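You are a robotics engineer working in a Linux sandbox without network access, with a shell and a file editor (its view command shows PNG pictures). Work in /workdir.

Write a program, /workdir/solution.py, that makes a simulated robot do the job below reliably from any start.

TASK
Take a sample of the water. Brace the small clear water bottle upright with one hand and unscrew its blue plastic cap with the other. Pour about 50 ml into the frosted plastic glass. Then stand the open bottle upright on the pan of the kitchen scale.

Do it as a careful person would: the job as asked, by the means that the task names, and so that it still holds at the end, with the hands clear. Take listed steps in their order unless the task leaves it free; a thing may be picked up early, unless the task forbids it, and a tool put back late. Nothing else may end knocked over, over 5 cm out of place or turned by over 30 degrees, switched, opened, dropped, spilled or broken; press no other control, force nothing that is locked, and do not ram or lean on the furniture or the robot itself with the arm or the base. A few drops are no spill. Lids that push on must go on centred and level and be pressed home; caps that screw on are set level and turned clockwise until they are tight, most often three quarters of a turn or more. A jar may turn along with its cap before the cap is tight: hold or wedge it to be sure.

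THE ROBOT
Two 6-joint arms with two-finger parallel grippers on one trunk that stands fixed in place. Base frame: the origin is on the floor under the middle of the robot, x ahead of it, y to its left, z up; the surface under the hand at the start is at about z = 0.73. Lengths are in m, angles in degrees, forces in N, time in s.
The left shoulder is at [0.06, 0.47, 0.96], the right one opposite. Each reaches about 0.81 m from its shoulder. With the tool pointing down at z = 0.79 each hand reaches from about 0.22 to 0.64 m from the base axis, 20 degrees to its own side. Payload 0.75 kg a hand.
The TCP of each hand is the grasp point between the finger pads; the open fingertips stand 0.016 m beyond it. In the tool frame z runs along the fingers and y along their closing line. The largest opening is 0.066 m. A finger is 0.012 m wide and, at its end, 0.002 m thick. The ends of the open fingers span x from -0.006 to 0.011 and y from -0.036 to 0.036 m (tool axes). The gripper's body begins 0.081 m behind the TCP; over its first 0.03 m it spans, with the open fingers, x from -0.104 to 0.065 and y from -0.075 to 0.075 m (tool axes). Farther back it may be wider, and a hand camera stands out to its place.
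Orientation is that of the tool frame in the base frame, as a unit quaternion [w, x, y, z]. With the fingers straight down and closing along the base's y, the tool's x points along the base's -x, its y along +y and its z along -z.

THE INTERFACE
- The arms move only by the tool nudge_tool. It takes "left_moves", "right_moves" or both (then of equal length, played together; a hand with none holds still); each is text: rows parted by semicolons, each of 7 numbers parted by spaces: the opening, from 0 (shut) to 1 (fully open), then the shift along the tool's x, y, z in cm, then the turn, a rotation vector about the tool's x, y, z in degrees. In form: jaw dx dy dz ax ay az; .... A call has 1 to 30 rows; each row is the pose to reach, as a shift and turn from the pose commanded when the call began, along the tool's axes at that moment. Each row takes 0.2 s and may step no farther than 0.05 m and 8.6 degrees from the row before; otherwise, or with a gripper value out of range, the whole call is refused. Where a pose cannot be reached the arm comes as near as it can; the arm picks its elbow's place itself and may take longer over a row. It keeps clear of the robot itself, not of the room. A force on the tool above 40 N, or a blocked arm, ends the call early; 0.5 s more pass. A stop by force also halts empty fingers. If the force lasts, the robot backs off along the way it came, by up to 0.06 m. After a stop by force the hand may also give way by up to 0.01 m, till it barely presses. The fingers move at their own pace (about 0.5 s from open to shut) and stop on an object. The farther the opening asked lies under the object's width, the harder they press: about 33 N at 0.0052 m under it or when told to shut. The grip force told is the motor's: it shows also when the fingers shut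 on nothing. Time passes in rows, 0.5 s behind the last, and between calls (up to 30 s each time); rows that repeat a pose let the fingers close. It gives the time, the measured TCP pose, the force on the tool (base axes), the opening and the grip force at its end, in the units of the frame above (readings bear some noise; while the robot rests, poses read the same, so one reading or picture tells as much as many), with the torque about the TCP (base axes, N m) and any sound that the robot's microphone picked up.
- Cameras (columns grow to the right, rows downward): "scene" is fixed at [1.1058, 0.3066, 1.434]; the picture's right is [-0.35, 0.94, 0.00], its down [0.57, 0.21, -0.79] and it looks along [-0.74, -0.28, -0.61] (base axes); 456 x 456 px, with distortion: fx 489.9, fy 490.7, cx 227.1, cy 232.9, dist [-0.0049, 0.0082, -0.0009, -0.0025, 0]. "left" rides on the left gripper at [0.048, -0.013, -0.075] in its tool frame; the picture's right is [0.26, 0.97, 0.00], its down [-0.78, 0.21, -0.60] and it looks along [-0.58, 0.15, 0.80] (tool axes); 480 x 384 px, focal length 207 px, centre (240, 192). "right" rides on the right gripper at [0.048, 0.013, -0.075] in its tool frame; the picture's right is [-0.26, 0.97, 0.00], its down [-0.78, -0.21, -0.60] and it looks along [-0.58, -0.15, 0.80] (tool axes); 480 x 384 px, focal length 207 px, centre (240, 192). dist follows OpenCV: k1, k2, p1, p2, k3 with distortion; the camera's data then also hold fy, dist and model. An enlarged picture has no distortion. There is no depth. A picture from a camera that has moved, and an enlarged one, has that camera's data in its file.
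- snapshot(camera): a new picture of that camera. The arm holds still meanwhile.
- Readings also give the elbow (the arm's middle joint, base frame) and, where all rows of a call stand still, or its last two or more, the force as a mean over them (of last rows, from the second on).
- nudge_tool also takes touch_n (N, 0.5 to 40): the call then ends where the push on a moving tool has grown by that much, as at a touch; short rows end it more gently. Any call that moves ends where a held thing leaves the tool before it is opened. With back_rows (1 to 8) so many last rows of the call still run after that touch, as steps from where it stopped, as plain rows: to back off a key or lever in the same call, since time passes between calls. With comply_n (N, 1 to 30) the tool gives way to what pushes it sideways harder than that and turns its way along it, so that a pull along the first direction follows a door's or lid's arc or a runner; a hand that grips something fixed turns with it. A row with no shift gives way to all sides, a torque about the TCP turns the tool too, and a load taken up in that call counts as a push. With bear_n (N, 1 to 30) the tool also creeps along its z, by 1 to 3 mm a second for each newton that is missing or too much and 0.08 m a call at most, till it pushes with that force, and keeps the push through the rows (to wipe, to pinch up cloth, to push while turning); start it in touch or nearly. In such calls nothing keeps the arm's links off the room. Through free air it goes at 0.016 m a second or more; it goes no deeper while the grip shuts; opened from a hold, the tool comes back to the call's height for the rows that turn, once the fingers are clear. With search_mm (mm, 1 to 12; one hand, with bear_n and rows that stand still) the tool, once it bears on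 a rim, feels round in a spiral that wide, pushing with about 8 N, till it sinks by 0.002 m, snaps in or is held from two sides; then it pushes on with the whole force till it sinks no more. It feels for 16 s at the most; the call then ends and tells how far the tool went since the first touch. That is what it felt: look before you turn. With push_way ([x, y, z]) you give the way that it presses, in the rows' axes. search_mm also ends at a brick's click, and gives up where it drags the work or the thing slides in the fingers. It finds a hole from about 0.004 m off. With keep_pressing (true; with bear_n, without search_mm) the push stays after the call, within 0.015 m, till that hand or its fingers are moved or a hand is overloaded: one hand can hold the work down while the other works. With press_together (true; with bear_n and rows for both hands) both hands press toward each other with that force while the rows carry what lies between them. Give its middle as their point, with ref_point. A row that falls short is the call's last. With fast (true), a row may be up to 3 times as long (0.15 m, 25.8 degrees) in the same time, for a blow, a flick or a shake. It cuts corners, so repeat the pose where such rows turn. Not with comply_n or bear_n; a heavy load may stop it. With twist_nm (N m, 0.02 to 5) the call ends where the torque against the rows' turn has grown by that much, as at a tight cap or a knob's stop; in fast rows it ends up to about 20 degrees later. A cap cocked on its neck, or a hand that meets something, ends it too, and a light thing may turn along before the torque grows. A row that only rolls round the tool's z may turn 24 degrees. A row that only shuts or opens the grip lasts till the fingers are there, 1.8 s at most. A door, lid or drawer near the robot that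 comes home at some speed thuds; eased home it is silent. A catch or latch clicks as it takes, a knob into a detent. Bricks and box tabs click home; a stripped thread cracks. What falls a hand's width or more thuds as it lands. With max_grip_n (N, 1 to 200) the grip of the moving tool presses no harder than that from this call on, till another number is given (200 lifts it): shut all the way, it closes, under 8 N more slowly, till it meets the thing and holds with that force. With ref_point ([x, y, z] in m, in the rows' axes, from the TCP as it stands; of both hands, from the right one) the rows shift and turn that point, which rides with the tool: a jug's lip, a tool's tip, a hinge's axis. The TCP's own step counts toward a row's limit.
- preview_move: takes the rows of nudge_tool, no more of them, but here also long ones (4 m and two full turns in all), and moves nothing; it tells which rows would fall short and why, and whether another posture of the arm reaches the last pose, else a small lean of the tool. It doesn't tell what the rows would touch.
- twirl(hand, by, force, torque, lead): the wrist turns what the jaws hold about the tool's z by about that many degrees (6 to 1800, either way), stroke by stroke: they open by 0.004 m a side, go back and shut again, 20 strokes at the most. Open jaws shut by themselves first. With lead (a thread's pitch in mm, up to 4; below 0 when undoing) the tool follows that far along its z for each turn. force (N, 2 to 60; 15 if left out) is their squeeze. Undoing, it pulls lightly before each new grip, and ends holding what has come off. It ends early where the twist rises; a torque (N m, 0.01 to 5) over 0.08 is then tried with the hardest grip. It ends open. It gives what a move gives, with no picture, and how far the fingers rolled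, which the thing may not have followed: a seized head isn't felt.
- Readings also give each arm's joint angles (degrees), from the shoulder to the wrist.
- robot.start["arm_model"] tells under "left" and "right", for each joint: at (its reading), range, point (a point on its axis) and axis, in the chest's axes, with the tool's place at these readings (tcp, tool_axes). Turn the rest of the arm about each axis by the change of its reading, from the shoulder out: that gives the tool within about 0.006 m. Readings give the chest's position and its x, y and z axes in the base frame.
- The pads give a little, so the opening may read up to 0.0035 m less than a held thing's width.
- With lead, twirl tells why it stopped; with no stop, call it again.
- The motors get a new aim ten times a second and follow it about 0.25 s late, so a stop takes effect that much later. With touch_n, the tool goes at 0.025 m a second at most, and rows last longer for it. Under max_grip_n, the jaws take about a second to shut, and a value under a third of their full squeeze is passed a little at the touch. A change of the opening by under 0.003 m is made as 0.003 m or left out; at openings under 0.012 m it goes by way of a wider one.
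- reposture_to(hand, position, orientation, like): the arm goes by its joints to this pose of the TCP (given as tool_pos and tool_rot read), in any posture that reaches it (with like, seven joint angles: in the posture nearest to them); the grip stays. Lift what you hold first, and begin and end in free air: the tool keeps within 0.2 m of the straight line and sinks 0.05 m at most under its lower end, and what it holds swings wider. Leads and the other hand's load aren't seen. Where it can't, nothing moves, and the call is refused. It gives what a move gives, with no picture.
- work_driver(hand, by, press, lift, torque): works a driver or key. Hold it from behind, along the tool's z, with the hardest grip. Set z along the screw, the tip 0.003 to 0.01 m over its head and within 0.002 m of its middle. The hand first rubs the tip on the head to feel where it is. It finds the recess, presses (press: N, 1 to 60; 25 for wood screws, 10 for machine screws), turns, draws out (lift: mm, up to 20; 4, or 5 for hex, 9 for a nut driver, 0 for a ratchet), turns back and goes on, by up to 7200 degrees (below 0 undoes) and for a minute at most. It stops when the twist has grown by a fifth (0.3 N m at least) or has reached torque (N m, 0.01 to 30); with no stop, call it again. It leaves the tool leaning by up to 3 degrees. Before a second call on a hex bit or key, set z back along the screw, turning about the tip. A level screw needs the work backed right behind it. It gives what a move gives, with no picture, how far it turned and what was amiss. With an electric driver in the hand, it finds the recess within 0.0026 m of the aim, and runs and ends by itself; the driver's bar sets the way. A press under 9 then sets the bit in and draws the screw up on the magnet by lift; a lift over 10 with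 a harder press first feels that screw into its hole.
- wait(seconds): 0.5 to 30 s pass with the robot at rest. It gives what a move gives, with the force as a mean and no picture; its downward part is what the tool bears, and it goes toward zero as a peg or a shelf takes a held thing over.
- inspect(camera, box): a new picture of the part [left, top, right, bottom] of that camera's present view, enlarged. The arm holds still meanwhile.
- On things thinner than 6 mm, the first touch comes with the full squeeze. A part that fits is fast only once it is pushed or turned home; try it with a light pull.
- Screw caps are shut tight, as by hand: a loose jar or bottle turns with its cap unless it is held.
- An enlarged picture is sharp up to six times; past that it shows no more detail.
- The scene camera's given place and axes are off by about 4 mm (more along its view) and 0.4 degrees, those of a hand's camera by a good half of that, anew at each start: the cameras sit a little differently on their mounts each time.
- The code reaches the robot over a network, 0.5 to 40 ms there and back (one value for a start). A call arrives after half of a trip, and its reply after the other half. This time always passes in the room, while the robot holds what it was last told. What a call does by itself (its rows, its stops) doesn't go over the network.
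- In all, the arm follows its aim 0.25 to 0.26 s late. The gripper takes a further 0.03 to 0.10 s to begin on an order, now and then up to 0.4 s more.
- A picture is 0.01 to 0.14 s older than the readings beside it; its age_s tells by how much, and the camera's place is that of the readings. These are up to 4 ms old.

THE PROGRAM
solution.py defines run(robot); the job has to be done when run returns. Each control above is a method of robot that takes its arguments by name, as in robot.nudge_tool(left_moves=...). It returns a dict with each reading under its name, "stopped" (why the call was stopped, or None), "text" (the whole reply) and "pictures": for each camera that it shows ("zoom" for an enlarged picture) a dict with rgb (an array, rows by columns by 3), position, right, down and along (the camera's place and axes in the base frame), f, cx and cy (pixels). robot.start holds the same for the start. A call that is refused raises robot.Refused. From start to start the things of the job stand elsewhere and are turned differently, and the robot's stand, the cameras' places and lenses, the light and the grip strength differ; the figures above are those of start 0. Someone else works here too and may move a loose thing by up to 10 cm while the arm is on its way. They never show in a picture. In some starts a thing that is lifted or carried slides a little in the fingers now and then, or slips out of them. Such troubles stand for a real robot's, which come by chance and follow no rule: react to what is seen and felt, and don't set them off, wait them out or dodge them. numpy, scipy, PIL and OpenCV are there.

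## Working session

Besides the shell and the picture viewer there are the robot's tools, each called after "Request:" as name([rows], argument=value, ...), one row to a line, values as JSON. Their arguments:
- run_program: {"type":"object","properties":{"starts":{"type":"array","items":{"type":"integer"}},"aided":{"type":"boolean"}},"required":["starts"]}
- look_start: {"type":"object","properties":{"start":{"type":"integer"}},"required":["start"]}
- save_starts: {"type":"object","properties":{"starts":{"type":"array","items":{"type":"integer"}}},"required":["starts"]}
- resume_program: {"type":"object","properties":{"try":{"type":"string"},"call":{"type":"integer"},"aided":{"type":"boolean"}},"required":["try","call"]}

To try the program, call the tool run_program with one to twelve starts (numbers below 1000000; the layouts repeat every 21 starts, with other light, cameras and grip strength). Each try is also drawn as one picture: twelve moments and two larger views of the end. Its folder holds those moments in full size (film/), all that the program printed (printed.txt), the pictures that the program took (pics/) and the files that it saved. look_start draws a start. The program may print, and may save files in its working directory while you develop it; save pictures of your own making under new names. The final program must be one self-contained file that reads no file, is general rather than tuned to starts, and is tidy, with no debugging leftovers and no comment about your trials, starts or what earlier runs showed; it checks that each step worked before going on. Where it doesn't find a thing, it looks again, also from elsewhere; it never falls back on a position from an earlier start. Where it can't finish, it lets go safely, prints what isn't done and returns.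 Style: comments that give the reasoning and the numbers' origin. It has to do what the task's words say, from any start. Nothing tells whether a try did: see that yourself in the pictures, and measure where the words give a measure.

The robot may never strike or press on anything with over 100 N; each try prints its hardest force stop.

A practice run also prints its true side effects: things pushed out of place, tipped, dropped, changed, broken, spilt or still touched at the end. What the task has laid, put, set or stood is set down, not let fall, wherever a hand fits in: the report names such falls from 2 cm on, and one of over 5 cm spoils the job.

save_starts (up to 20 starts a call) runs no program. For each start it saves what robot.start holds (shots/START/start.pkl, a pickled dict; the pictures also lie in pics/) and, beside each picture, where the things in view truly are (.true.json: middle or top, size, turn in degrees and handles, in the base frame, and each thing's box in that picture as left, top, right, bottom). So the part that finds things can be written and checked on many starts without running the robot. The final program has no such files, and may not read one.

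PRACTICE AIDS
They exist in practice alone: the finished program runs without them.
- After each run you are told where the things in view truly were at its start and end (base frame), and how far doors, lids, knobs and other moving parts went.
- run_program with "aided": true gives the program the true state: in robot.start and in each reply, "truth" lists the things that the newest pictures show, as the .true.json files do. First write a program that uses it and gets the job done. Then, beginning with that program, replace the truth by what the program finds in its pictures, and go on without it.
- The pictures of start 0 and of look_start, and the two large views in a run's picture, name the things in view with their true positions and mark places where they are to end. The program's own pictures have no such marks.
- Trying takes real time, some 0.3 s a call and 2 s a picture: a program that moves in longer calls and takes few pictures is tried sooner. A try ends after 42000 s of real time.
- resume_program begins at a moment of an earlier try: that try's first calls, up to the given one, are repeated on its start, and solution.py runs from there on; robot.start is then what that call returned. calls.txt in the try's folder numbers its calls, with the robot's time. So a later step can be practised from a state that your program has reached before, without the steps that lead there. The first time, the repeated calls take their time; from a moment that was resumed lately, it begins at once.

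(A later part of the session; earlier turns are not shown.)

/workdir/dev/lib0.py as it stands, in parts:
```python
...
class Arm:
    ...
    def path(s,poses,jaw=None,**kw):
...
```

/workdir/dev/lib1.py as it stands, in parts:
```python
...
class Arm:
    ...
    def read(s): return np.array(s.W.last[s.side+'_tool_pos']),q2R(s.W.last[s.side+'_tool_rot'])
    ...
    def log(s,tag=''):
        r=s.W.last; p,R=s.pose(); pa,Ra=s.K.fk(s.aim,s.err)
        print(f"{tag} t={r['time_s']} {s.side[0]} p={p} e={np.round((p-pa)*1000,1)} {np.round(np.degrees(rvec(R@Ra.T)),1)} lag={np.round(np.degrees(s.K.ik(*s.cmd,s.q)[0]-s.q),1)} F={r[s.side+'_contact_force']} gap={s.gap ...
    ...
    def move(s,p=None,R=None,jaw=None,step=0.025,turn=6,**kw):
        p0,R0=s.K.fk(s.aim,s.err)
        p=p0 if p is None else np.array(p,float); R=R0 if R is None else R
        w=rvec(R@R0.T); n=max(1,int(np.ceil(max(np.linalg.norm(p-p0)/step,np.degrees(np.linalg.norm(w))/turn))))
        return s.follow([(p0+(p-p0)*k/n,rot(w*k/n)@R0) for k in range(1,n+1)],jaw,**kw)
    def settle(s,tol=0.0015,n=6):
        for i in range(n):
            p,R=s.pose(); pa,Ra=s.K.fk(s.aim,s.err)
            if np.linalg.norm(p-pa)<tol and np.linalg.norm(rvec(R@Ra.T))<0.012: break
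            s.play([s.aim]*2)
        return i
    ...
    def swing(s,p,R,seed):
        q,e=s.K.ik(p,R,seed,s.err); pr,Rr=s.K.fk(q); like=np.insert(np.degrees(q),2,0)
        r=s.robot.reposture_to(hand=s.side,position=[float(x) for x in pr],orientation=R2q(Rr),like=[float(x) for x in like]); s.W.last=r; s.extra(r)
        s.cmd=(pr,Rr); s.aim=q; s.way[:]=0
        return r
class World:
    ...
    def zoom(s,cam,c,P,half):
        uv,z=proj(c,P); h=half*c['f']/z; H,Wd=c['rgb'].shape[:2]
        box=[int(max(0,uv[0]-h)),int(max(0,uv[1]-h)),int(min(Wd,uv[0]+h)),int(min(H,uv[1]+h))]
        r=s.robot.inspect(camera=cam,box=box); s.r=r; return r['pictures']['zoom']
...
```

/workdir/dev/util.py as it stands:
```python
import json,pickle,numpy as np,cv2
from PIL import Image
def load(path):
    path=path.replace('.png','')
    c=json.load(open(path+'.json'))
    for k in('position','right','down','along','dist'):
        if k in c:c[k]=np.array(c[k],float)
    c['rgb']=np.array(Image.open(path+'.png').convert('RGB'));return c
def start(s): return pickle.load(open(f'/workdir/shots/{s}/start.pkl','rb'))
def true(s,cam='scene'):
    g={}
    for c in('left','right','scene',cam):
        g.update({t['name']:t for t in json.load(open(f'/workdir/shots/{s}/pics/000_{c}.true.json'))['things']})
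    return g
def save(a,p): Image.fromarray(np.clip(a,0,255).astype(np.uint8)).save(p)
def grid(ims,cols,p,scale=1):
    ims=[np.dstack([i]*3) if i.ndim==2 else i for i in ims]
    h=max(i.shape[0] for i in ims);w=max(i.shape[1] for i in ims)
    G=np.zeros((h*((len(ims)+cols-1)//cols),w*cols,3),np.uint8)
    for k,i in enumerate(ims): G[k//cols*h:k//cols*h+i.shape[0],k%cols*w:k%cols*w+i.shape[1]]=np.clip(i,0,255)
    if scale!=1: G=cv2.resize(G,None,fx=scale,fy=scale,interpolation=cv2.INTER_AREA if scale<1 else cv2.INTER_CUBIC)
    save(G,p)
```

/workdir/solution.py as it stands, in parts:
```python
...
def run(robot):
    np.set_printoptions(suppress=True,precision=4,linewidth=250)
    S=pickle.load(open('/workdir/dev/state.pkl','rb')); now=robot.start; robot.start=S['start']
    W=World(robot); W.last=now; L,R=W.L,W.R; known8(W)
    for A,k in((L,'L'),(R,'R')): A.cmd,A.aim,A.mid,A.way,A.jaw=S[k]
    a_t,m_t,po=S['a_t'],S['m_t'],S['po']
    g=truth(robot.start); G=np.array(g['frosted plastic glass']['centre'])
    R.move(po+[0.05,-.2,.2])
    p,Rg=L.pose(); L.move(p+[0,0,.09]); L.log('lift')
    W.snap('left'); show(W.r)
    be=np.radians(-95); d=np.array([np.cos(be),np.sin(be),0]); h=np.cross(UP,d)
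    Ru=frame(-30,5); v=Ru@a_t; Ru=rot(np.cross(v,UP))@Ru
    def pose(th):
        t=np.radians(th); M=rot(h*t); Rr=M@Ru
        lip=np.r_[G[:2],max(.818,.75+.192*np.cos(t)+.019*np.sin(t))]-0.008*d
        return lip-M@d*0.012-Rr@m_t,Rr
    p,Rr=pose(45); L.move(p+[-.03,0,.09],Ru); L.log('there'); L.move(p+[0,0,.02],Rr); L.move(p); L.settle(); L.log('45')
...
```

Request:
resume_program(try="008_start8", call=34, aided=true)

```text
start 8: the program crashed; ended at 66 s after 8 calls; force stops 1, the hardest at 45 N; side effects: bottle blue tipped; bottle blue is still touched; picture: runs/010_start8/film.png
truly, at the start (base frame, m): still water bottle middle [0.37, -0.118, 0.826], turned -98.0 degrees; frosted plastic glass middle [0.464, 0.132, 0.763], turned 48.0 degrees; kitchen scale pan top [0.61, 0.118, 0.748], turned 0.0 degrees; bottle cap middle [0.37, -0.118, 0.918], turned -98.0 degrees; plastic spoon middle [0.267, -0.446, 0.785], turned -149.0 degrees; large plastic mug middle [0.251, -0.439, 0.773], turned 120.0 degrees
truly, at the end (base frame, m): still water bottle middle [0.459, 0.217, 0.846], turned -70.0 degrees; frosted plastic glass middle [0.464, 0.132, 0.763], turned 48.0 degrees; kitchen scale pan top [0.61, 0.118, 0.748], turned 0.0 degrees; wooden cube middle [0.555, 0.345, 0.75], turned -78.0 degrees; kitchen scale middle [0.61, 0.1, 0.739], turned 0.0 degrees; wooden cube middle [0.68, 0.262, 0.75], turned -82.0 degrees; wooden cube middle [0.585, 0.405, 0.75], turned -63.0 degrees; wooden cube middle [0.485, 0.46, 0.75], turned -49.0 degrees; kitchen scale tare button middle [0.665, 0.014, 0.749], slid to -0.0 (shut 0.0, open 0.002); wooden cube middle [0.69, 0.452, 0.75], turned -112.0 degrees; funnel middle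 [0.85, 0.15, 0.792], turned -70.0 degrees; bottle cap middle [0.416, -0.285, 0.738], turned 50.0 degrees; sponge middle [0.55, 0.58, 0.746]; sorting tray middle [0.83, 0.36, 0.745], turned -87.0 degrees; plastic spoon middle [0.267, -0.446, 0.785], turned -149.0 degrees
truly, parts that move: kitchen scale tare button slides from 0 (shut) to 2 (open) mm: -0 at the start, -0 to -0 on the way, -0 at the end
   TEXT ['stops so far: 1, the hardest at 45 N']
   TEXT ['stops so far: 1, the hardest at 45 N']
lift t=58.3 l p=[ 0.3892 -0.11    0.9158] e=[  2.1   6.  -14.4] [0.6 1.3 0.6] lag=[ 0.3 -2.6 -0.7 -0.4  0.7 -0.4] F=[10.1, -16.4, -14.3] gap=0.0477 gf=17.5 q=[ 58.  44.  88.  -1. -33.   5.] 
   TRUE [([0.379, -0.095, 0.903], -102.0, 22), ([0.416, -0.285, 0.738], 50.0, 0)]
   TEXT ['stops so far: 1, the hardest at 45 N']
there t=61.9 l p=[0.4471 0.2019 0.9399] e=[-0.2 -2.1  0.4] [-1.1  0.3 -0.1] lag=[ 0.  -2.7 -0.3 -0.4  0.4 -1.3] F=[10.3, -8.6, -15.1] gap=0.0477 gf=17.4 q=[ 36.  18. 136.  12. -58.  -1.] 
   TEXT ['stops so far: 1, the hardest at 45 N']
   TEXT ['stops so far: 1, the hardest at 45 N']
   TEXT ['stops so far: 1, the hardest at 45 N']
45 t=66.0 l p=[0.4783 0.2037 0.8496] e=[ 0.9 -0.3  0.1] [ 0.1 -0.  -0. ] lag=[ 0.3 -0.4 -0.7  0.5  0.4 -2. ] F=[-9.2, 5.6, 2.8] gap=0.048 gf=17.6 q=[ 38.  29. 126.  29. -44. -53.] 
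Traceback (most recent call last):
  File "solution.py", line 24, in run
    R.move(po+[0,-.05,.1],Fo); R.move(po); R.settle(); R.log('obs')
    ~~~~~~^^^^^^^^^^^^^^^^^^^
  File "/workdir/dev/lib1.py", line 86, in move
    return s.follow([(p0+(p-p0)*k/n,rot(w*k/n)@R0) for k in range(1,n+1)],jaw,**kw)
           ~~~~~~~~^^^^^^^^^^^^^^^^^^^^^^^^^^^^^^^^^^^^^^^^^^^^^^^^^^^^^^^^^^^^^^^^
  File "/workdir/dev/lib1.py", line 81, in follow
    return s.play(qs+[q]*hold,jaw,**kw)
           ~~~~~~^^^^^^^^^^^^^^^^^^^^^^
  File "/workdir/dev/lib1.py", line 70, in play
    r=s.robot.nudge_tool(**{s.side+'_moves':'; '.join(rows)},**kw); s.W.last=r; s.cmd=part[-1]; s.extra(r)
Refused: row 1 steps farther than a row can; nothing moved
```

```bash
cd /workdir; r=runs/010_start8; head -5 $r/printed.txt | cut -c1-250; cat $r/calls.txt | tail -12; sed -n 33,42p runs/009_start8/calls.txt; cat $r/lag.txt | cut -c1-260 | head -4; head -2 runs/009_start8/lag.txt; ls $r/film $r/pics; diff $r/solution.py runs/009_start8/solution.py | head -8
```

```text
   TEXT ['stops so far: 1, the hardest at 45 N']
   TEXT ['stops so far: 1, the hardest at 45 N']
lift t=58.3 l p=[ 0.3892 -0.11    0.9158] e=[  2.1   6.  -14.4] [0.6 1.3 0.6] lag=[ 0.3 -2.6 -0.7 -0.4  0.7 -0.4] F=[10.1, -16.4, -14.3] gap=0.0477 gf=17.5 q=[ 58.  44.  88.  -1. -33.   5.] 
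   TRUE [([0.379, -0.095, 0.903], -102.0, 22), ([0.416, -0.285, 0.738], 50.0, 0)]
   TEXT ['stops so far: 1, the hardest at 45 N']
30 48.5 s nudge_tool
31 50.9 s nudge_tool
32 50.9 s snapshot
33 52.3 s nudge_tool
34 54.3 s reposture_to
35 56.8 s nudge_tool
36 58.3 s nudge_tool
37 58.3 s snapshot
38 61.9 s nudge_tool
39 64.2 s nudge_tool
40 65.1 s nudge_tool
41 66.0 s nudge_tool
33 52.3 s nudge_tool
34 54.5 s reposture_to
35 57.0 s nudge_tool
36 58.6 s nudge_tool
37 58.6 s snapshot
38 62.1 s nudge_tool
39 64.4 s nudge_tool
40 65.3 s nudge_tool
41 66.2 s nudge_tool
42 67.1 s nudge_tool
right 56.8 0.066 55.7 10.1 112.5 -30.9 8.0 0.9 33.1 -9.7 105.0 20.4 40.8 -61.2 28.09 -2.58 123.01 -82.74 -28.47 65.24 28.16 -0.64 122.83 -82.65 -28.14 64.85 -57.3 -57.3 57.3 -57.3 -57.3 57.3
left 58.3 0.0477 58.9 55.6 83.4 2.6 -42.2 1.1 57.9 43.7 87.9 -1.0 -32.8 4.7 58.23 41.12 87.22 -1.41 -32.07 4.35 58.25 42.96 86.85 -1.4 -32.16 4.2 -57.3 -57.3 57.3 -57.3 57.3 57.3
left 61.9 0.0477 57.9 43.7 87.9 -1.0 -32.8 4.7 36.3 18.4 136.3 11.6 -58.0 -1.4 36.3 15.73 136.04 11.2 -57.55 -2.75 36.04 18.16 136.5 11.53 -57.65 -2.5 -57.3 -57.3 57.3 -57.3 -57.3 57.3
left 64.2 0.048 36.3 18.4 136.3 11.6 -58.0 -1.4 37.9 24.6 126.8 29.2 -40.5 -52.8 38.43 24.32 125.8 30.26 -40.15 -55.94 38.18 25.34 126.91 30.25 -41.02 -55.39 57.3 57.3 -57.3 57.3 57.3 -57.3
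right 57.0 0.066 57.2 20.7 104.0 -0.9 -12.2 -3.5 28.3 -0.8 123.2 -82.4 -28.0 64.5 28.09 -2.58 123.01 -82.74 -28.47 65.24 28.16 -0.64 122.83 -82.65 -28.14 64.85 -57.3 -57.3 57.3 -57.3 -57.3 57.3
left 58.6 0.0501 59.9 55.5 83.1 2.2 -41.5 1.4 60.0 44.8 87.2 1.5 -31.4 2.1 59.76 41.19 86.87 1.27 -31.73 2.28 59.78 43.03 86.49 1.27 -31.82 2.13 -57.3 -57.3 57.3 -57.3 57.3 57.3
runs/010_start8/film:
00_52s.png
01_52s.png
02_58s.png
03_58s.png
04_58s.png
05_58s.png
06_64s.png
07_64s.png
08_64s.png
09_64s.png
10_66s.png
11_66s.png

runs/010_start8/pics:
048_left.json
048_left.png
21,39c21,26
<     def eye(az,el,dist,pitch):
<         Fo=frame(az,pitch); e=G-dist*frame(az,el)[:,2]; return e-Fo@[.048,.013,-.075],Fo
<     po,Fo=eye(55,15,.24,28)
<     R.move(po+[0,-.05,.1],Fo); R.move(po); R.settle(); R.log('obs')
<     cr=W.snap('right'); cs=W.snap('scene'); cr=W.fix(R,cr)
<     L.follow([pose(t) for t in range(48,77,3)])
<     W.zoom('right',cr,G+[0,0,.012],.065); W.zoom('scene',cs,G+[0,0,.01],.065)
```

View /workdir/runs/010_start8/film.png

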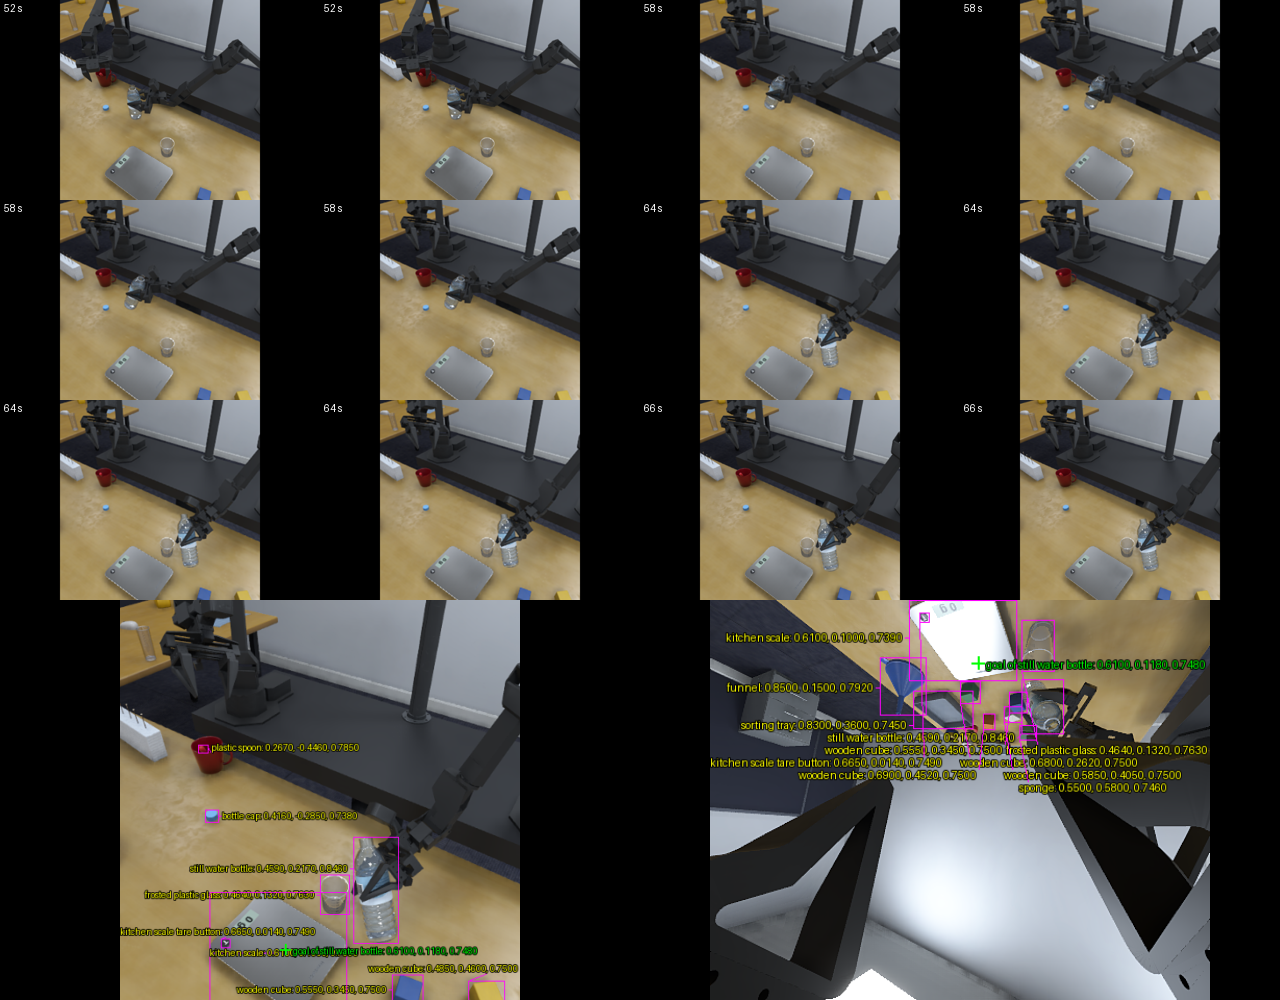

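```bash
cd /workdir; python3 - <<'E'
s=open('solution.py').read()
s=s.replace("    R.move(po+[0.05,-.2,.2])\n","    R.cmd=R.read(); R.aim=R.q; R.move(jaw=1)\n")
s=s.replace("    R.move(po+[0,-.05,.1],Fo); R.move(po); R.settle(); R.log('obs')","    R.swing(po+[-.02,-.08,.1],Fo,np.radians([50,40,90,0,-25,0])); R.move(po); R.settle(); R.log('obs')")
open('solution.py','w').write(s)
E
```

```text
(no output)
```

Request:
resume_program(try="008_start8", call=33, aided=true)

```text
start 8: the program ran to its end; ended at 107 s after 80 calls; force stops 0; side effects: bottle blue tipped; bottle blue is still touched; picture: runs/011_start8/film.png
truly, at the start (base frame, m): still water bottle middle [0.37, -0.118, 0.826], turned -98.0 degrees; frosted plastic glass middle [0.464, 0.132, 0.763], turned 48.0 degrees; kitchen scale pan top [0.61, 0.118, 0.748], turned 0.0 degrees; bottle cap middle [0.37, -0.118, 0.918], turned -98.0 degrees; plastic spoon middle [0.267, -0.446, 0.785], turned -149.0 degrees; large plastic mug middle [0.251, -0.439, 0.773], turned 120.0 degrees
truly, at the end (base frame, m): still water bottle middle [0.468, 0.215, 0.842], turned -58.0 degrees; frosted plastic glass middle [0.464, 0.132, 0.763], turned 48.0 degrees; kitchen scale pan top [0.61, 0.118, 0.748], turned 0.0 degrees; wooden cube middle [0.555, 0.345, 0.75], turned -78.0 degrees; kitchen scale middle [0.61, 0.1, 0.739], turned 0.0 degrees; wooden cube middle [0.68, 0.262, 0.75], turned -82.0 degrees; wooden cube middle [0.485, 0.46, 0.75], turned -49.0 degrees; kitchen scale tare button middle [0.665, 0.014, 0.749], slid to -0.0 (shut 0.0, open 0.002); wooden cube middle [0.69, 0.452, 0.75], turned -112.0 degrees; funnel middle [0.85, 0.15, 0.792], turned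 -70.0 degrees; bottle cap middle [0.416, -0.285, 0.738], turned 50.0 degrees; sorting tray middle [0.83, 0.36, 0.745], turned -87.0 degrees
truly, parts that move: kitchen scale tare button slides from 0 (shut) to 2 (open) mm: -0 at the start, -0 to -0 on the way, -0 at the end
, -0.285, 0.738], 50.0, 0)]
there t=58.2 l p=[0.4477 0.202  0.9447] e=[ 0.3 -2.   5.3] [-0.3 -0.3  0.1] lag=[-0.6 -2.7  0.1 -0.8 -1.   0.5] F=[9.5, -9.0, -15.2] gap=0.0501 gf=17.5 q=[ 36.  18. 136.  12. -57.  -3.] 
45 t=63.2 l p=[0.4776 0.204  0.8487] e=[ 0.3 -0.  -0.8] [ 0.3 -0.1 -0. ] lag=[ 0.1 -2.6 -0.6 -0.4 -0.7 -0.2] F=[0.0, 0.5, -12.1] gap=0.0501 gf=17.9 q=[ 38.  29. 126.  29. -44. -54.] 
obs t=67.5 r p=[0.3926 0.0062 0.8315] e=[-0.  -1.1 -0.8] [-0.1  0.5 -0.4] lag=[ 0.1 -0.2 -0.7 -0.2 -0.7  0.1] F=[-5.4, -9.7, 7.2] gap=0.066 gf=0.0 q=[ 57.  37. 107.  -3. -26.  -0.] 
79 t=71.2 l p=[0.4773 0.2197 0.8091] e=[-1.5 -1.  -4. ] [ 0.2  0.4 -0. ] lag=[-0.1 -2.6 -0.5 -0.7 -0.3 -0.2] F=[-3.1, 3.8, -12.9] gap=0.0501 gf=18.4 q=[ 43.  35. 121.  54. -45. -99.] 
   TRUE [([0.468, 0.232, 0.81], -27.0, 78), ([0.416, -0.285, 0.738], 50.0, 0)]
81 t=75.1 l p=[0.4794 0.2212 0.8141] e=[ 0.6  0.4 -1.8] [-0.2 -0.   0. ] lag=[ 0.1 -2.9 -0.5 -0.1 -0.6 -0.8] F=[1.7, -0.1, -14.3] gap=0.0501 gf=18.0 q=[  43.   35.  121.   55.  -45. -102.] 
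   TRUE [([0.47, 0.233, 0.815], -24.0, 80), ([0.416, -0.285, 0.738], 50.0, 0)]
82 t=78.9 l p=[0.4796 0.2215 0.8193] e=[0.8 0.7 1.9] [ 0.  -0.3 -0.1] lag=[ 0.2 -2.6 -0.7  0.1 -0.4 -0.8] F=[2.6, -1.6, -15.0] gap=0.0501 gf=18.0 q=[  43.   34.  121.   56.  -45. -104.] 
   TRUE [([0.471, 0.233, 0.821], -22.0, 81), ([0.416, -0.285, 0.738], 50.0, 0)]
83 t=82.6 l p=[0.4781 0.2208 0.8195] e=[-0.6 -0.   0.7] [ 0.1 -0.1 -0.1] lag=[ 0.1 -2.5 -0.8  0.1 -0.4 -0.8] F=[1.0, 0.5, -10.8] gap=0.0501 gf=18.1 q=[  43.   34.  121.   57.  -45. -106.] 
   TRUE [([0.469, 0.233, 0.821], -20.0, 82), ([0.416, -0.285, 0.738], 50.0, 0)]
84 t=86.4 l p=[0.479  0.2214 0.8206] e=[0.2 0.6 0.4] [ 0.1 -0.1 -0.1] lag=[ 0.2 -2.6 -0.9  0.5 -0.  -0.9] F=[-0.6, 2.8, -13.6] gap=0.0501 gf=18.5 q=[  43.   34.  121.   58.  -45. -108.] 
   TRUE [([0.47, 0.233, 0.823], -19.0, 83), ([0.416, -0.285, 0.738], 50.0, 0)]
85 t=90.1 l p=[0.4794 0.2202 0.8224] e=[ 0.6 -0.6  0.8] [-0.1 -0.   0.3] lag=[ 0.1 -2.6 -0.6 -0.2 -0.1 -0.6] F=[-1.5, 2.5, -11.3] gap=0.0501 gf=17.9 q=[  44.   34.  120.   60.  -45. -110.] 
   TRUE [([0.47, 0.232, 0.825], -17.0, 84), ([0.416, -0.285, 0.738], 50.0, 0)]
86 t=93.9 l p=[0.4791 0.2213 0.8232] e=[0.3 0.6 0.2] [-0.2 -0.2 -0. ] lag=[ 0.2 -2.7 -0.   0.4 -0.4 -1.1] F=[9.3, -6.9, -13.2] gap=0.0501 gf=17.6 q=[  44.   34.  121.   60.  -46. -110.] 
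   TRUE [([0.47, 0.233, 0.826], -15.0, 85), ([0.416, -0.285, 0.738], 50.0, 0)]
IK miss 0.01608352163597732 [0.4334 0.0657 0.8996]
```

```bash
cd /workdir; r=runs/011_start8/pics; ls $r/*.png | xargs -n1 basename | tr '\n' ' '; python3 - <<'E'
import sys,glob; sys.path.insert(0,'dev')
from util import *
fs=sorted(glob.glob('runs/011_start8/pics/*zoom.png'))
cs=[load(f) for f in fs]
rr=[c['rgb'] for c in cs if c['position'][2]<1.2]; ss=[c['rgb'] for c in cs if c['position'][2]>1.2]
print(len(rr),len(ss))
grid([rr[i][::-1] for i in (0,4,6,7,9,12,15,18,21,22,23,24)],4,'dev/v.png',0.85)
grid([ss[i] for i in (0,3,5,7,8)]+[rr[-2][::-1],rr[-1][::-1]],4,'dev/v2.png',0.85)
E
```

```text
045_left.png 055_right.png 056_scene.png 058_zoom.png 059_zoom.png 061_zoom.png 062_zoom.png 065_zoom.png 067_zoom.png 069_zoom.png 070_zoom.png 072_zoom.png 075_zoom.png 077_zoom.png 078_zoom.png 080_zoom.png 082_zoom.png 084_zoom.png 085_zoom.png 088_zoom.png 090_zoom.png 092_zoom.png 093_zoom.png 095_zoom.png 098_zoom.png 100_zoom.png 101_zoom.png 103_zoom.png 105_zoom.png 107_zoom.png 108_zoom.png 111_zoom.png 113_zoom.png 115_zoom.png 116_zoom.png 119_right.png 120_zoom.png 122_right.png 123_zoom.png 126_right.png 127_zoom.png 130_right.png 131_zoom.png 27 9
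```

View /workdir/dev/v.png

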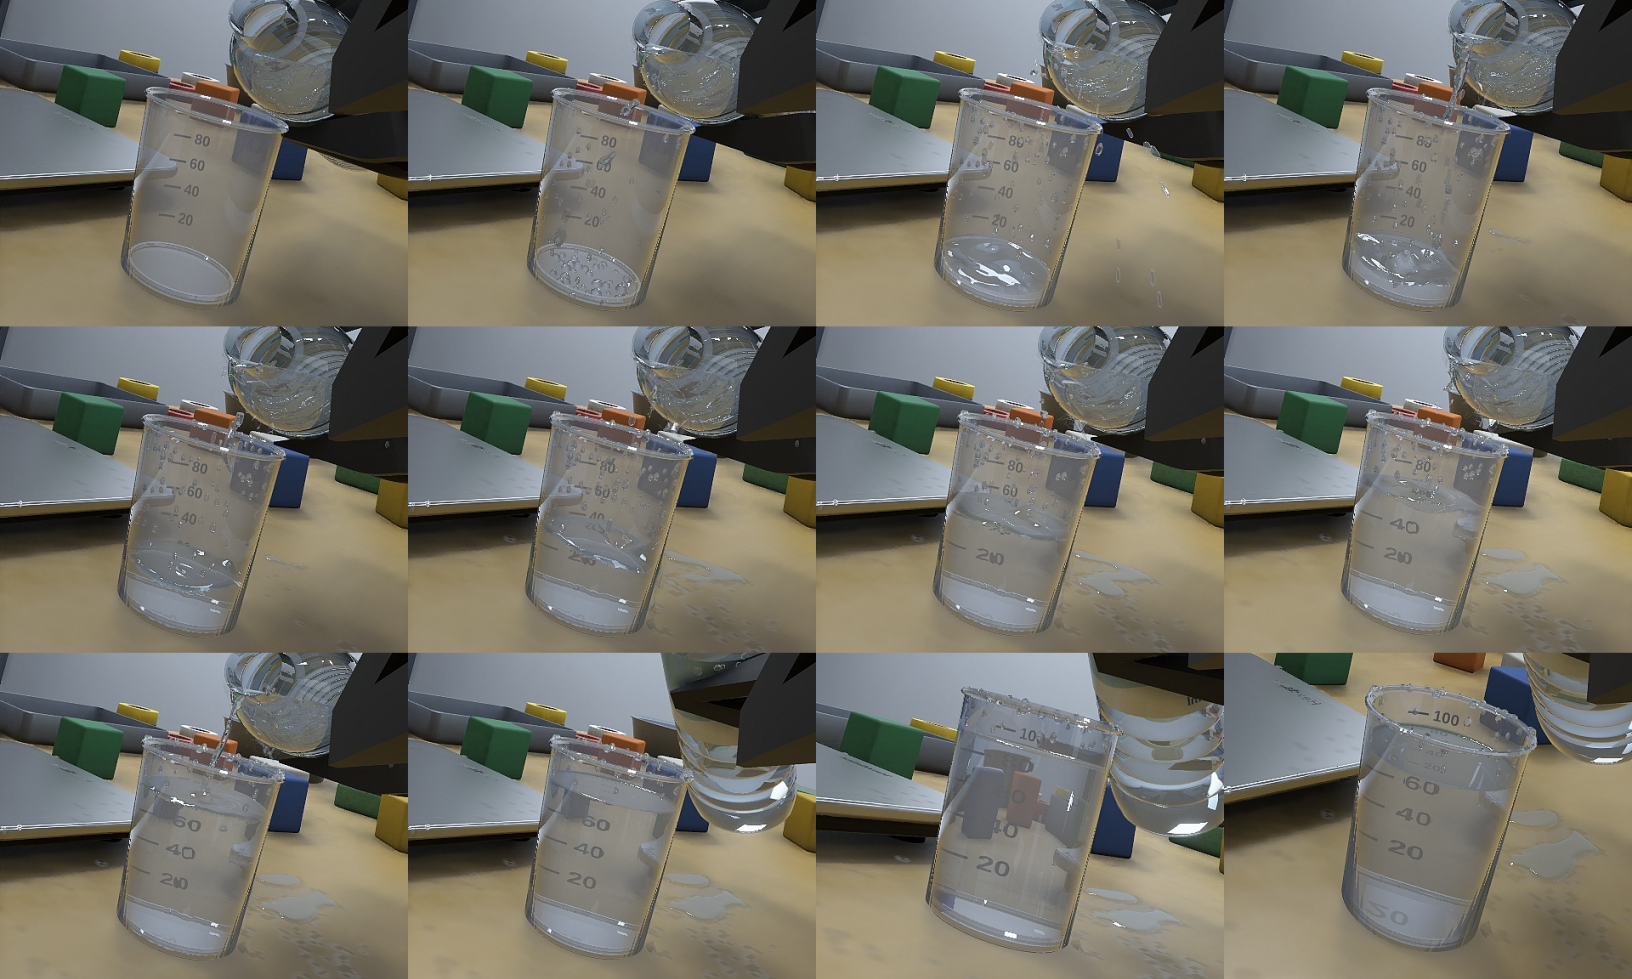

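View /workdir/dev/v2.png

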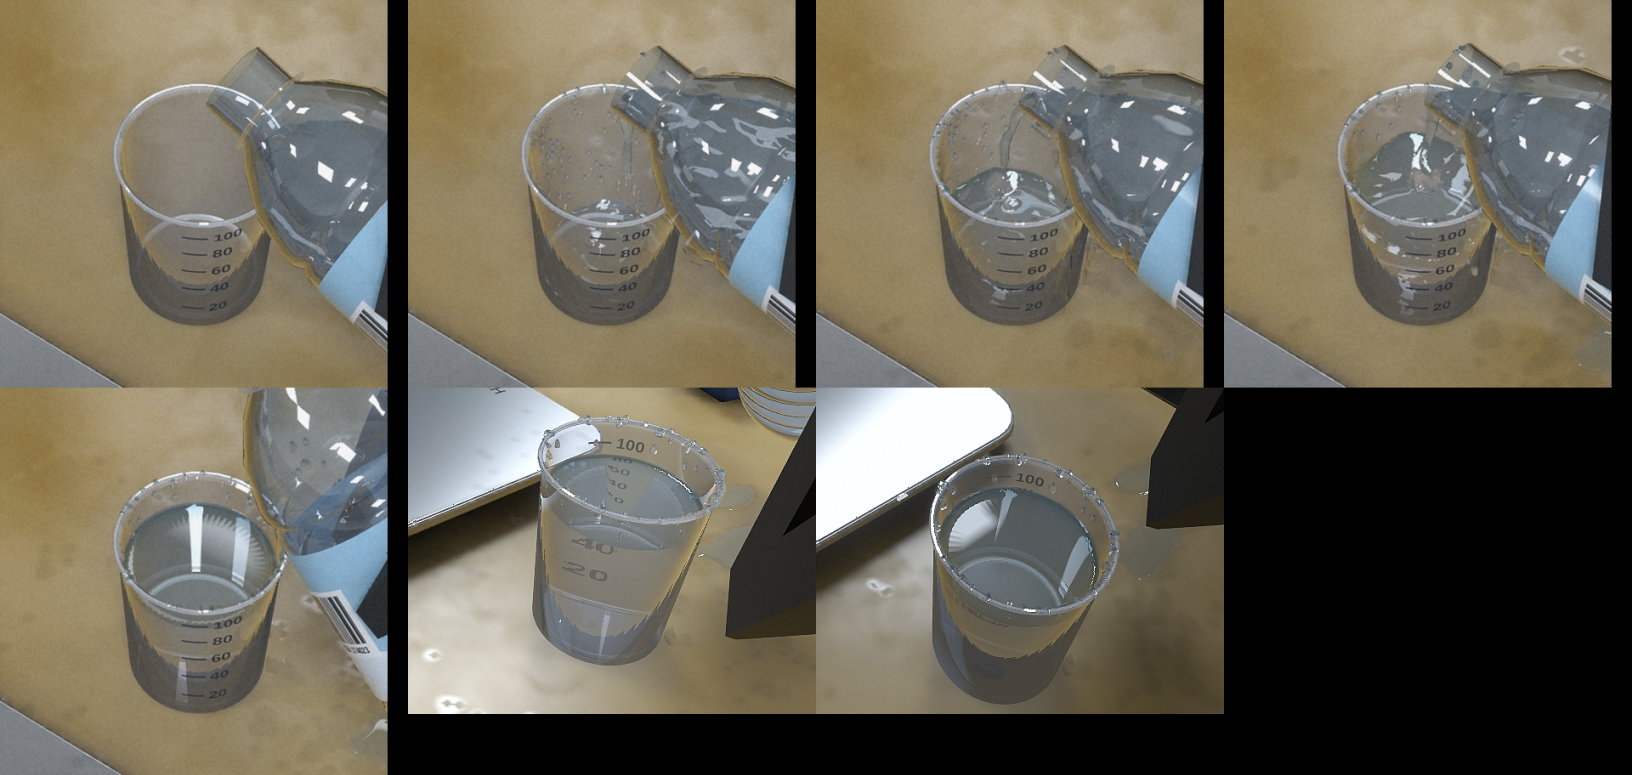

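```bash
cd /workdir; cat > dev/t6.py <<'E'
import sys,glob; sys.path.insert(0,'dev')
from util import *; from lib1 import *
from scipy.optimize import minimize
from scipy.ndimage import map_coordinates, gaussian_filter
fs=sorted(glob.glob('runs/011_start8/pics/*zoom.png')); cs=[load(f) for f in fs]
rr=[c for c in cs if c['position'][2]<1.2]; ss=[c for c in cs if c['position'][2]>1.2]
out=[]
for seq,idx in((rr,(4,6,9,12,15,18,22)),(ss,(2,3,4,5,6,7,8))):
    ref=cv2.GaussianBlur(seq[0]['rgb'].astype(np.float32),(0,0),1.5)
    for i in idx:
        im=cv2.GaussianBlur(seq[i]['rgb'].astype(np.float32),(0,0),1.5)
        d=np.log((im+5)/(ref+5)); d-=np.median(d.reshape(-1,3),0)
        d=128+400*d
        out.append(d[::-1,100:360] if seq is rr else d[60:444,100:360])
grid(out,7,'dev/v.png',0.85)
E
python3 dev/t6.py
```

```text
(no output)
```

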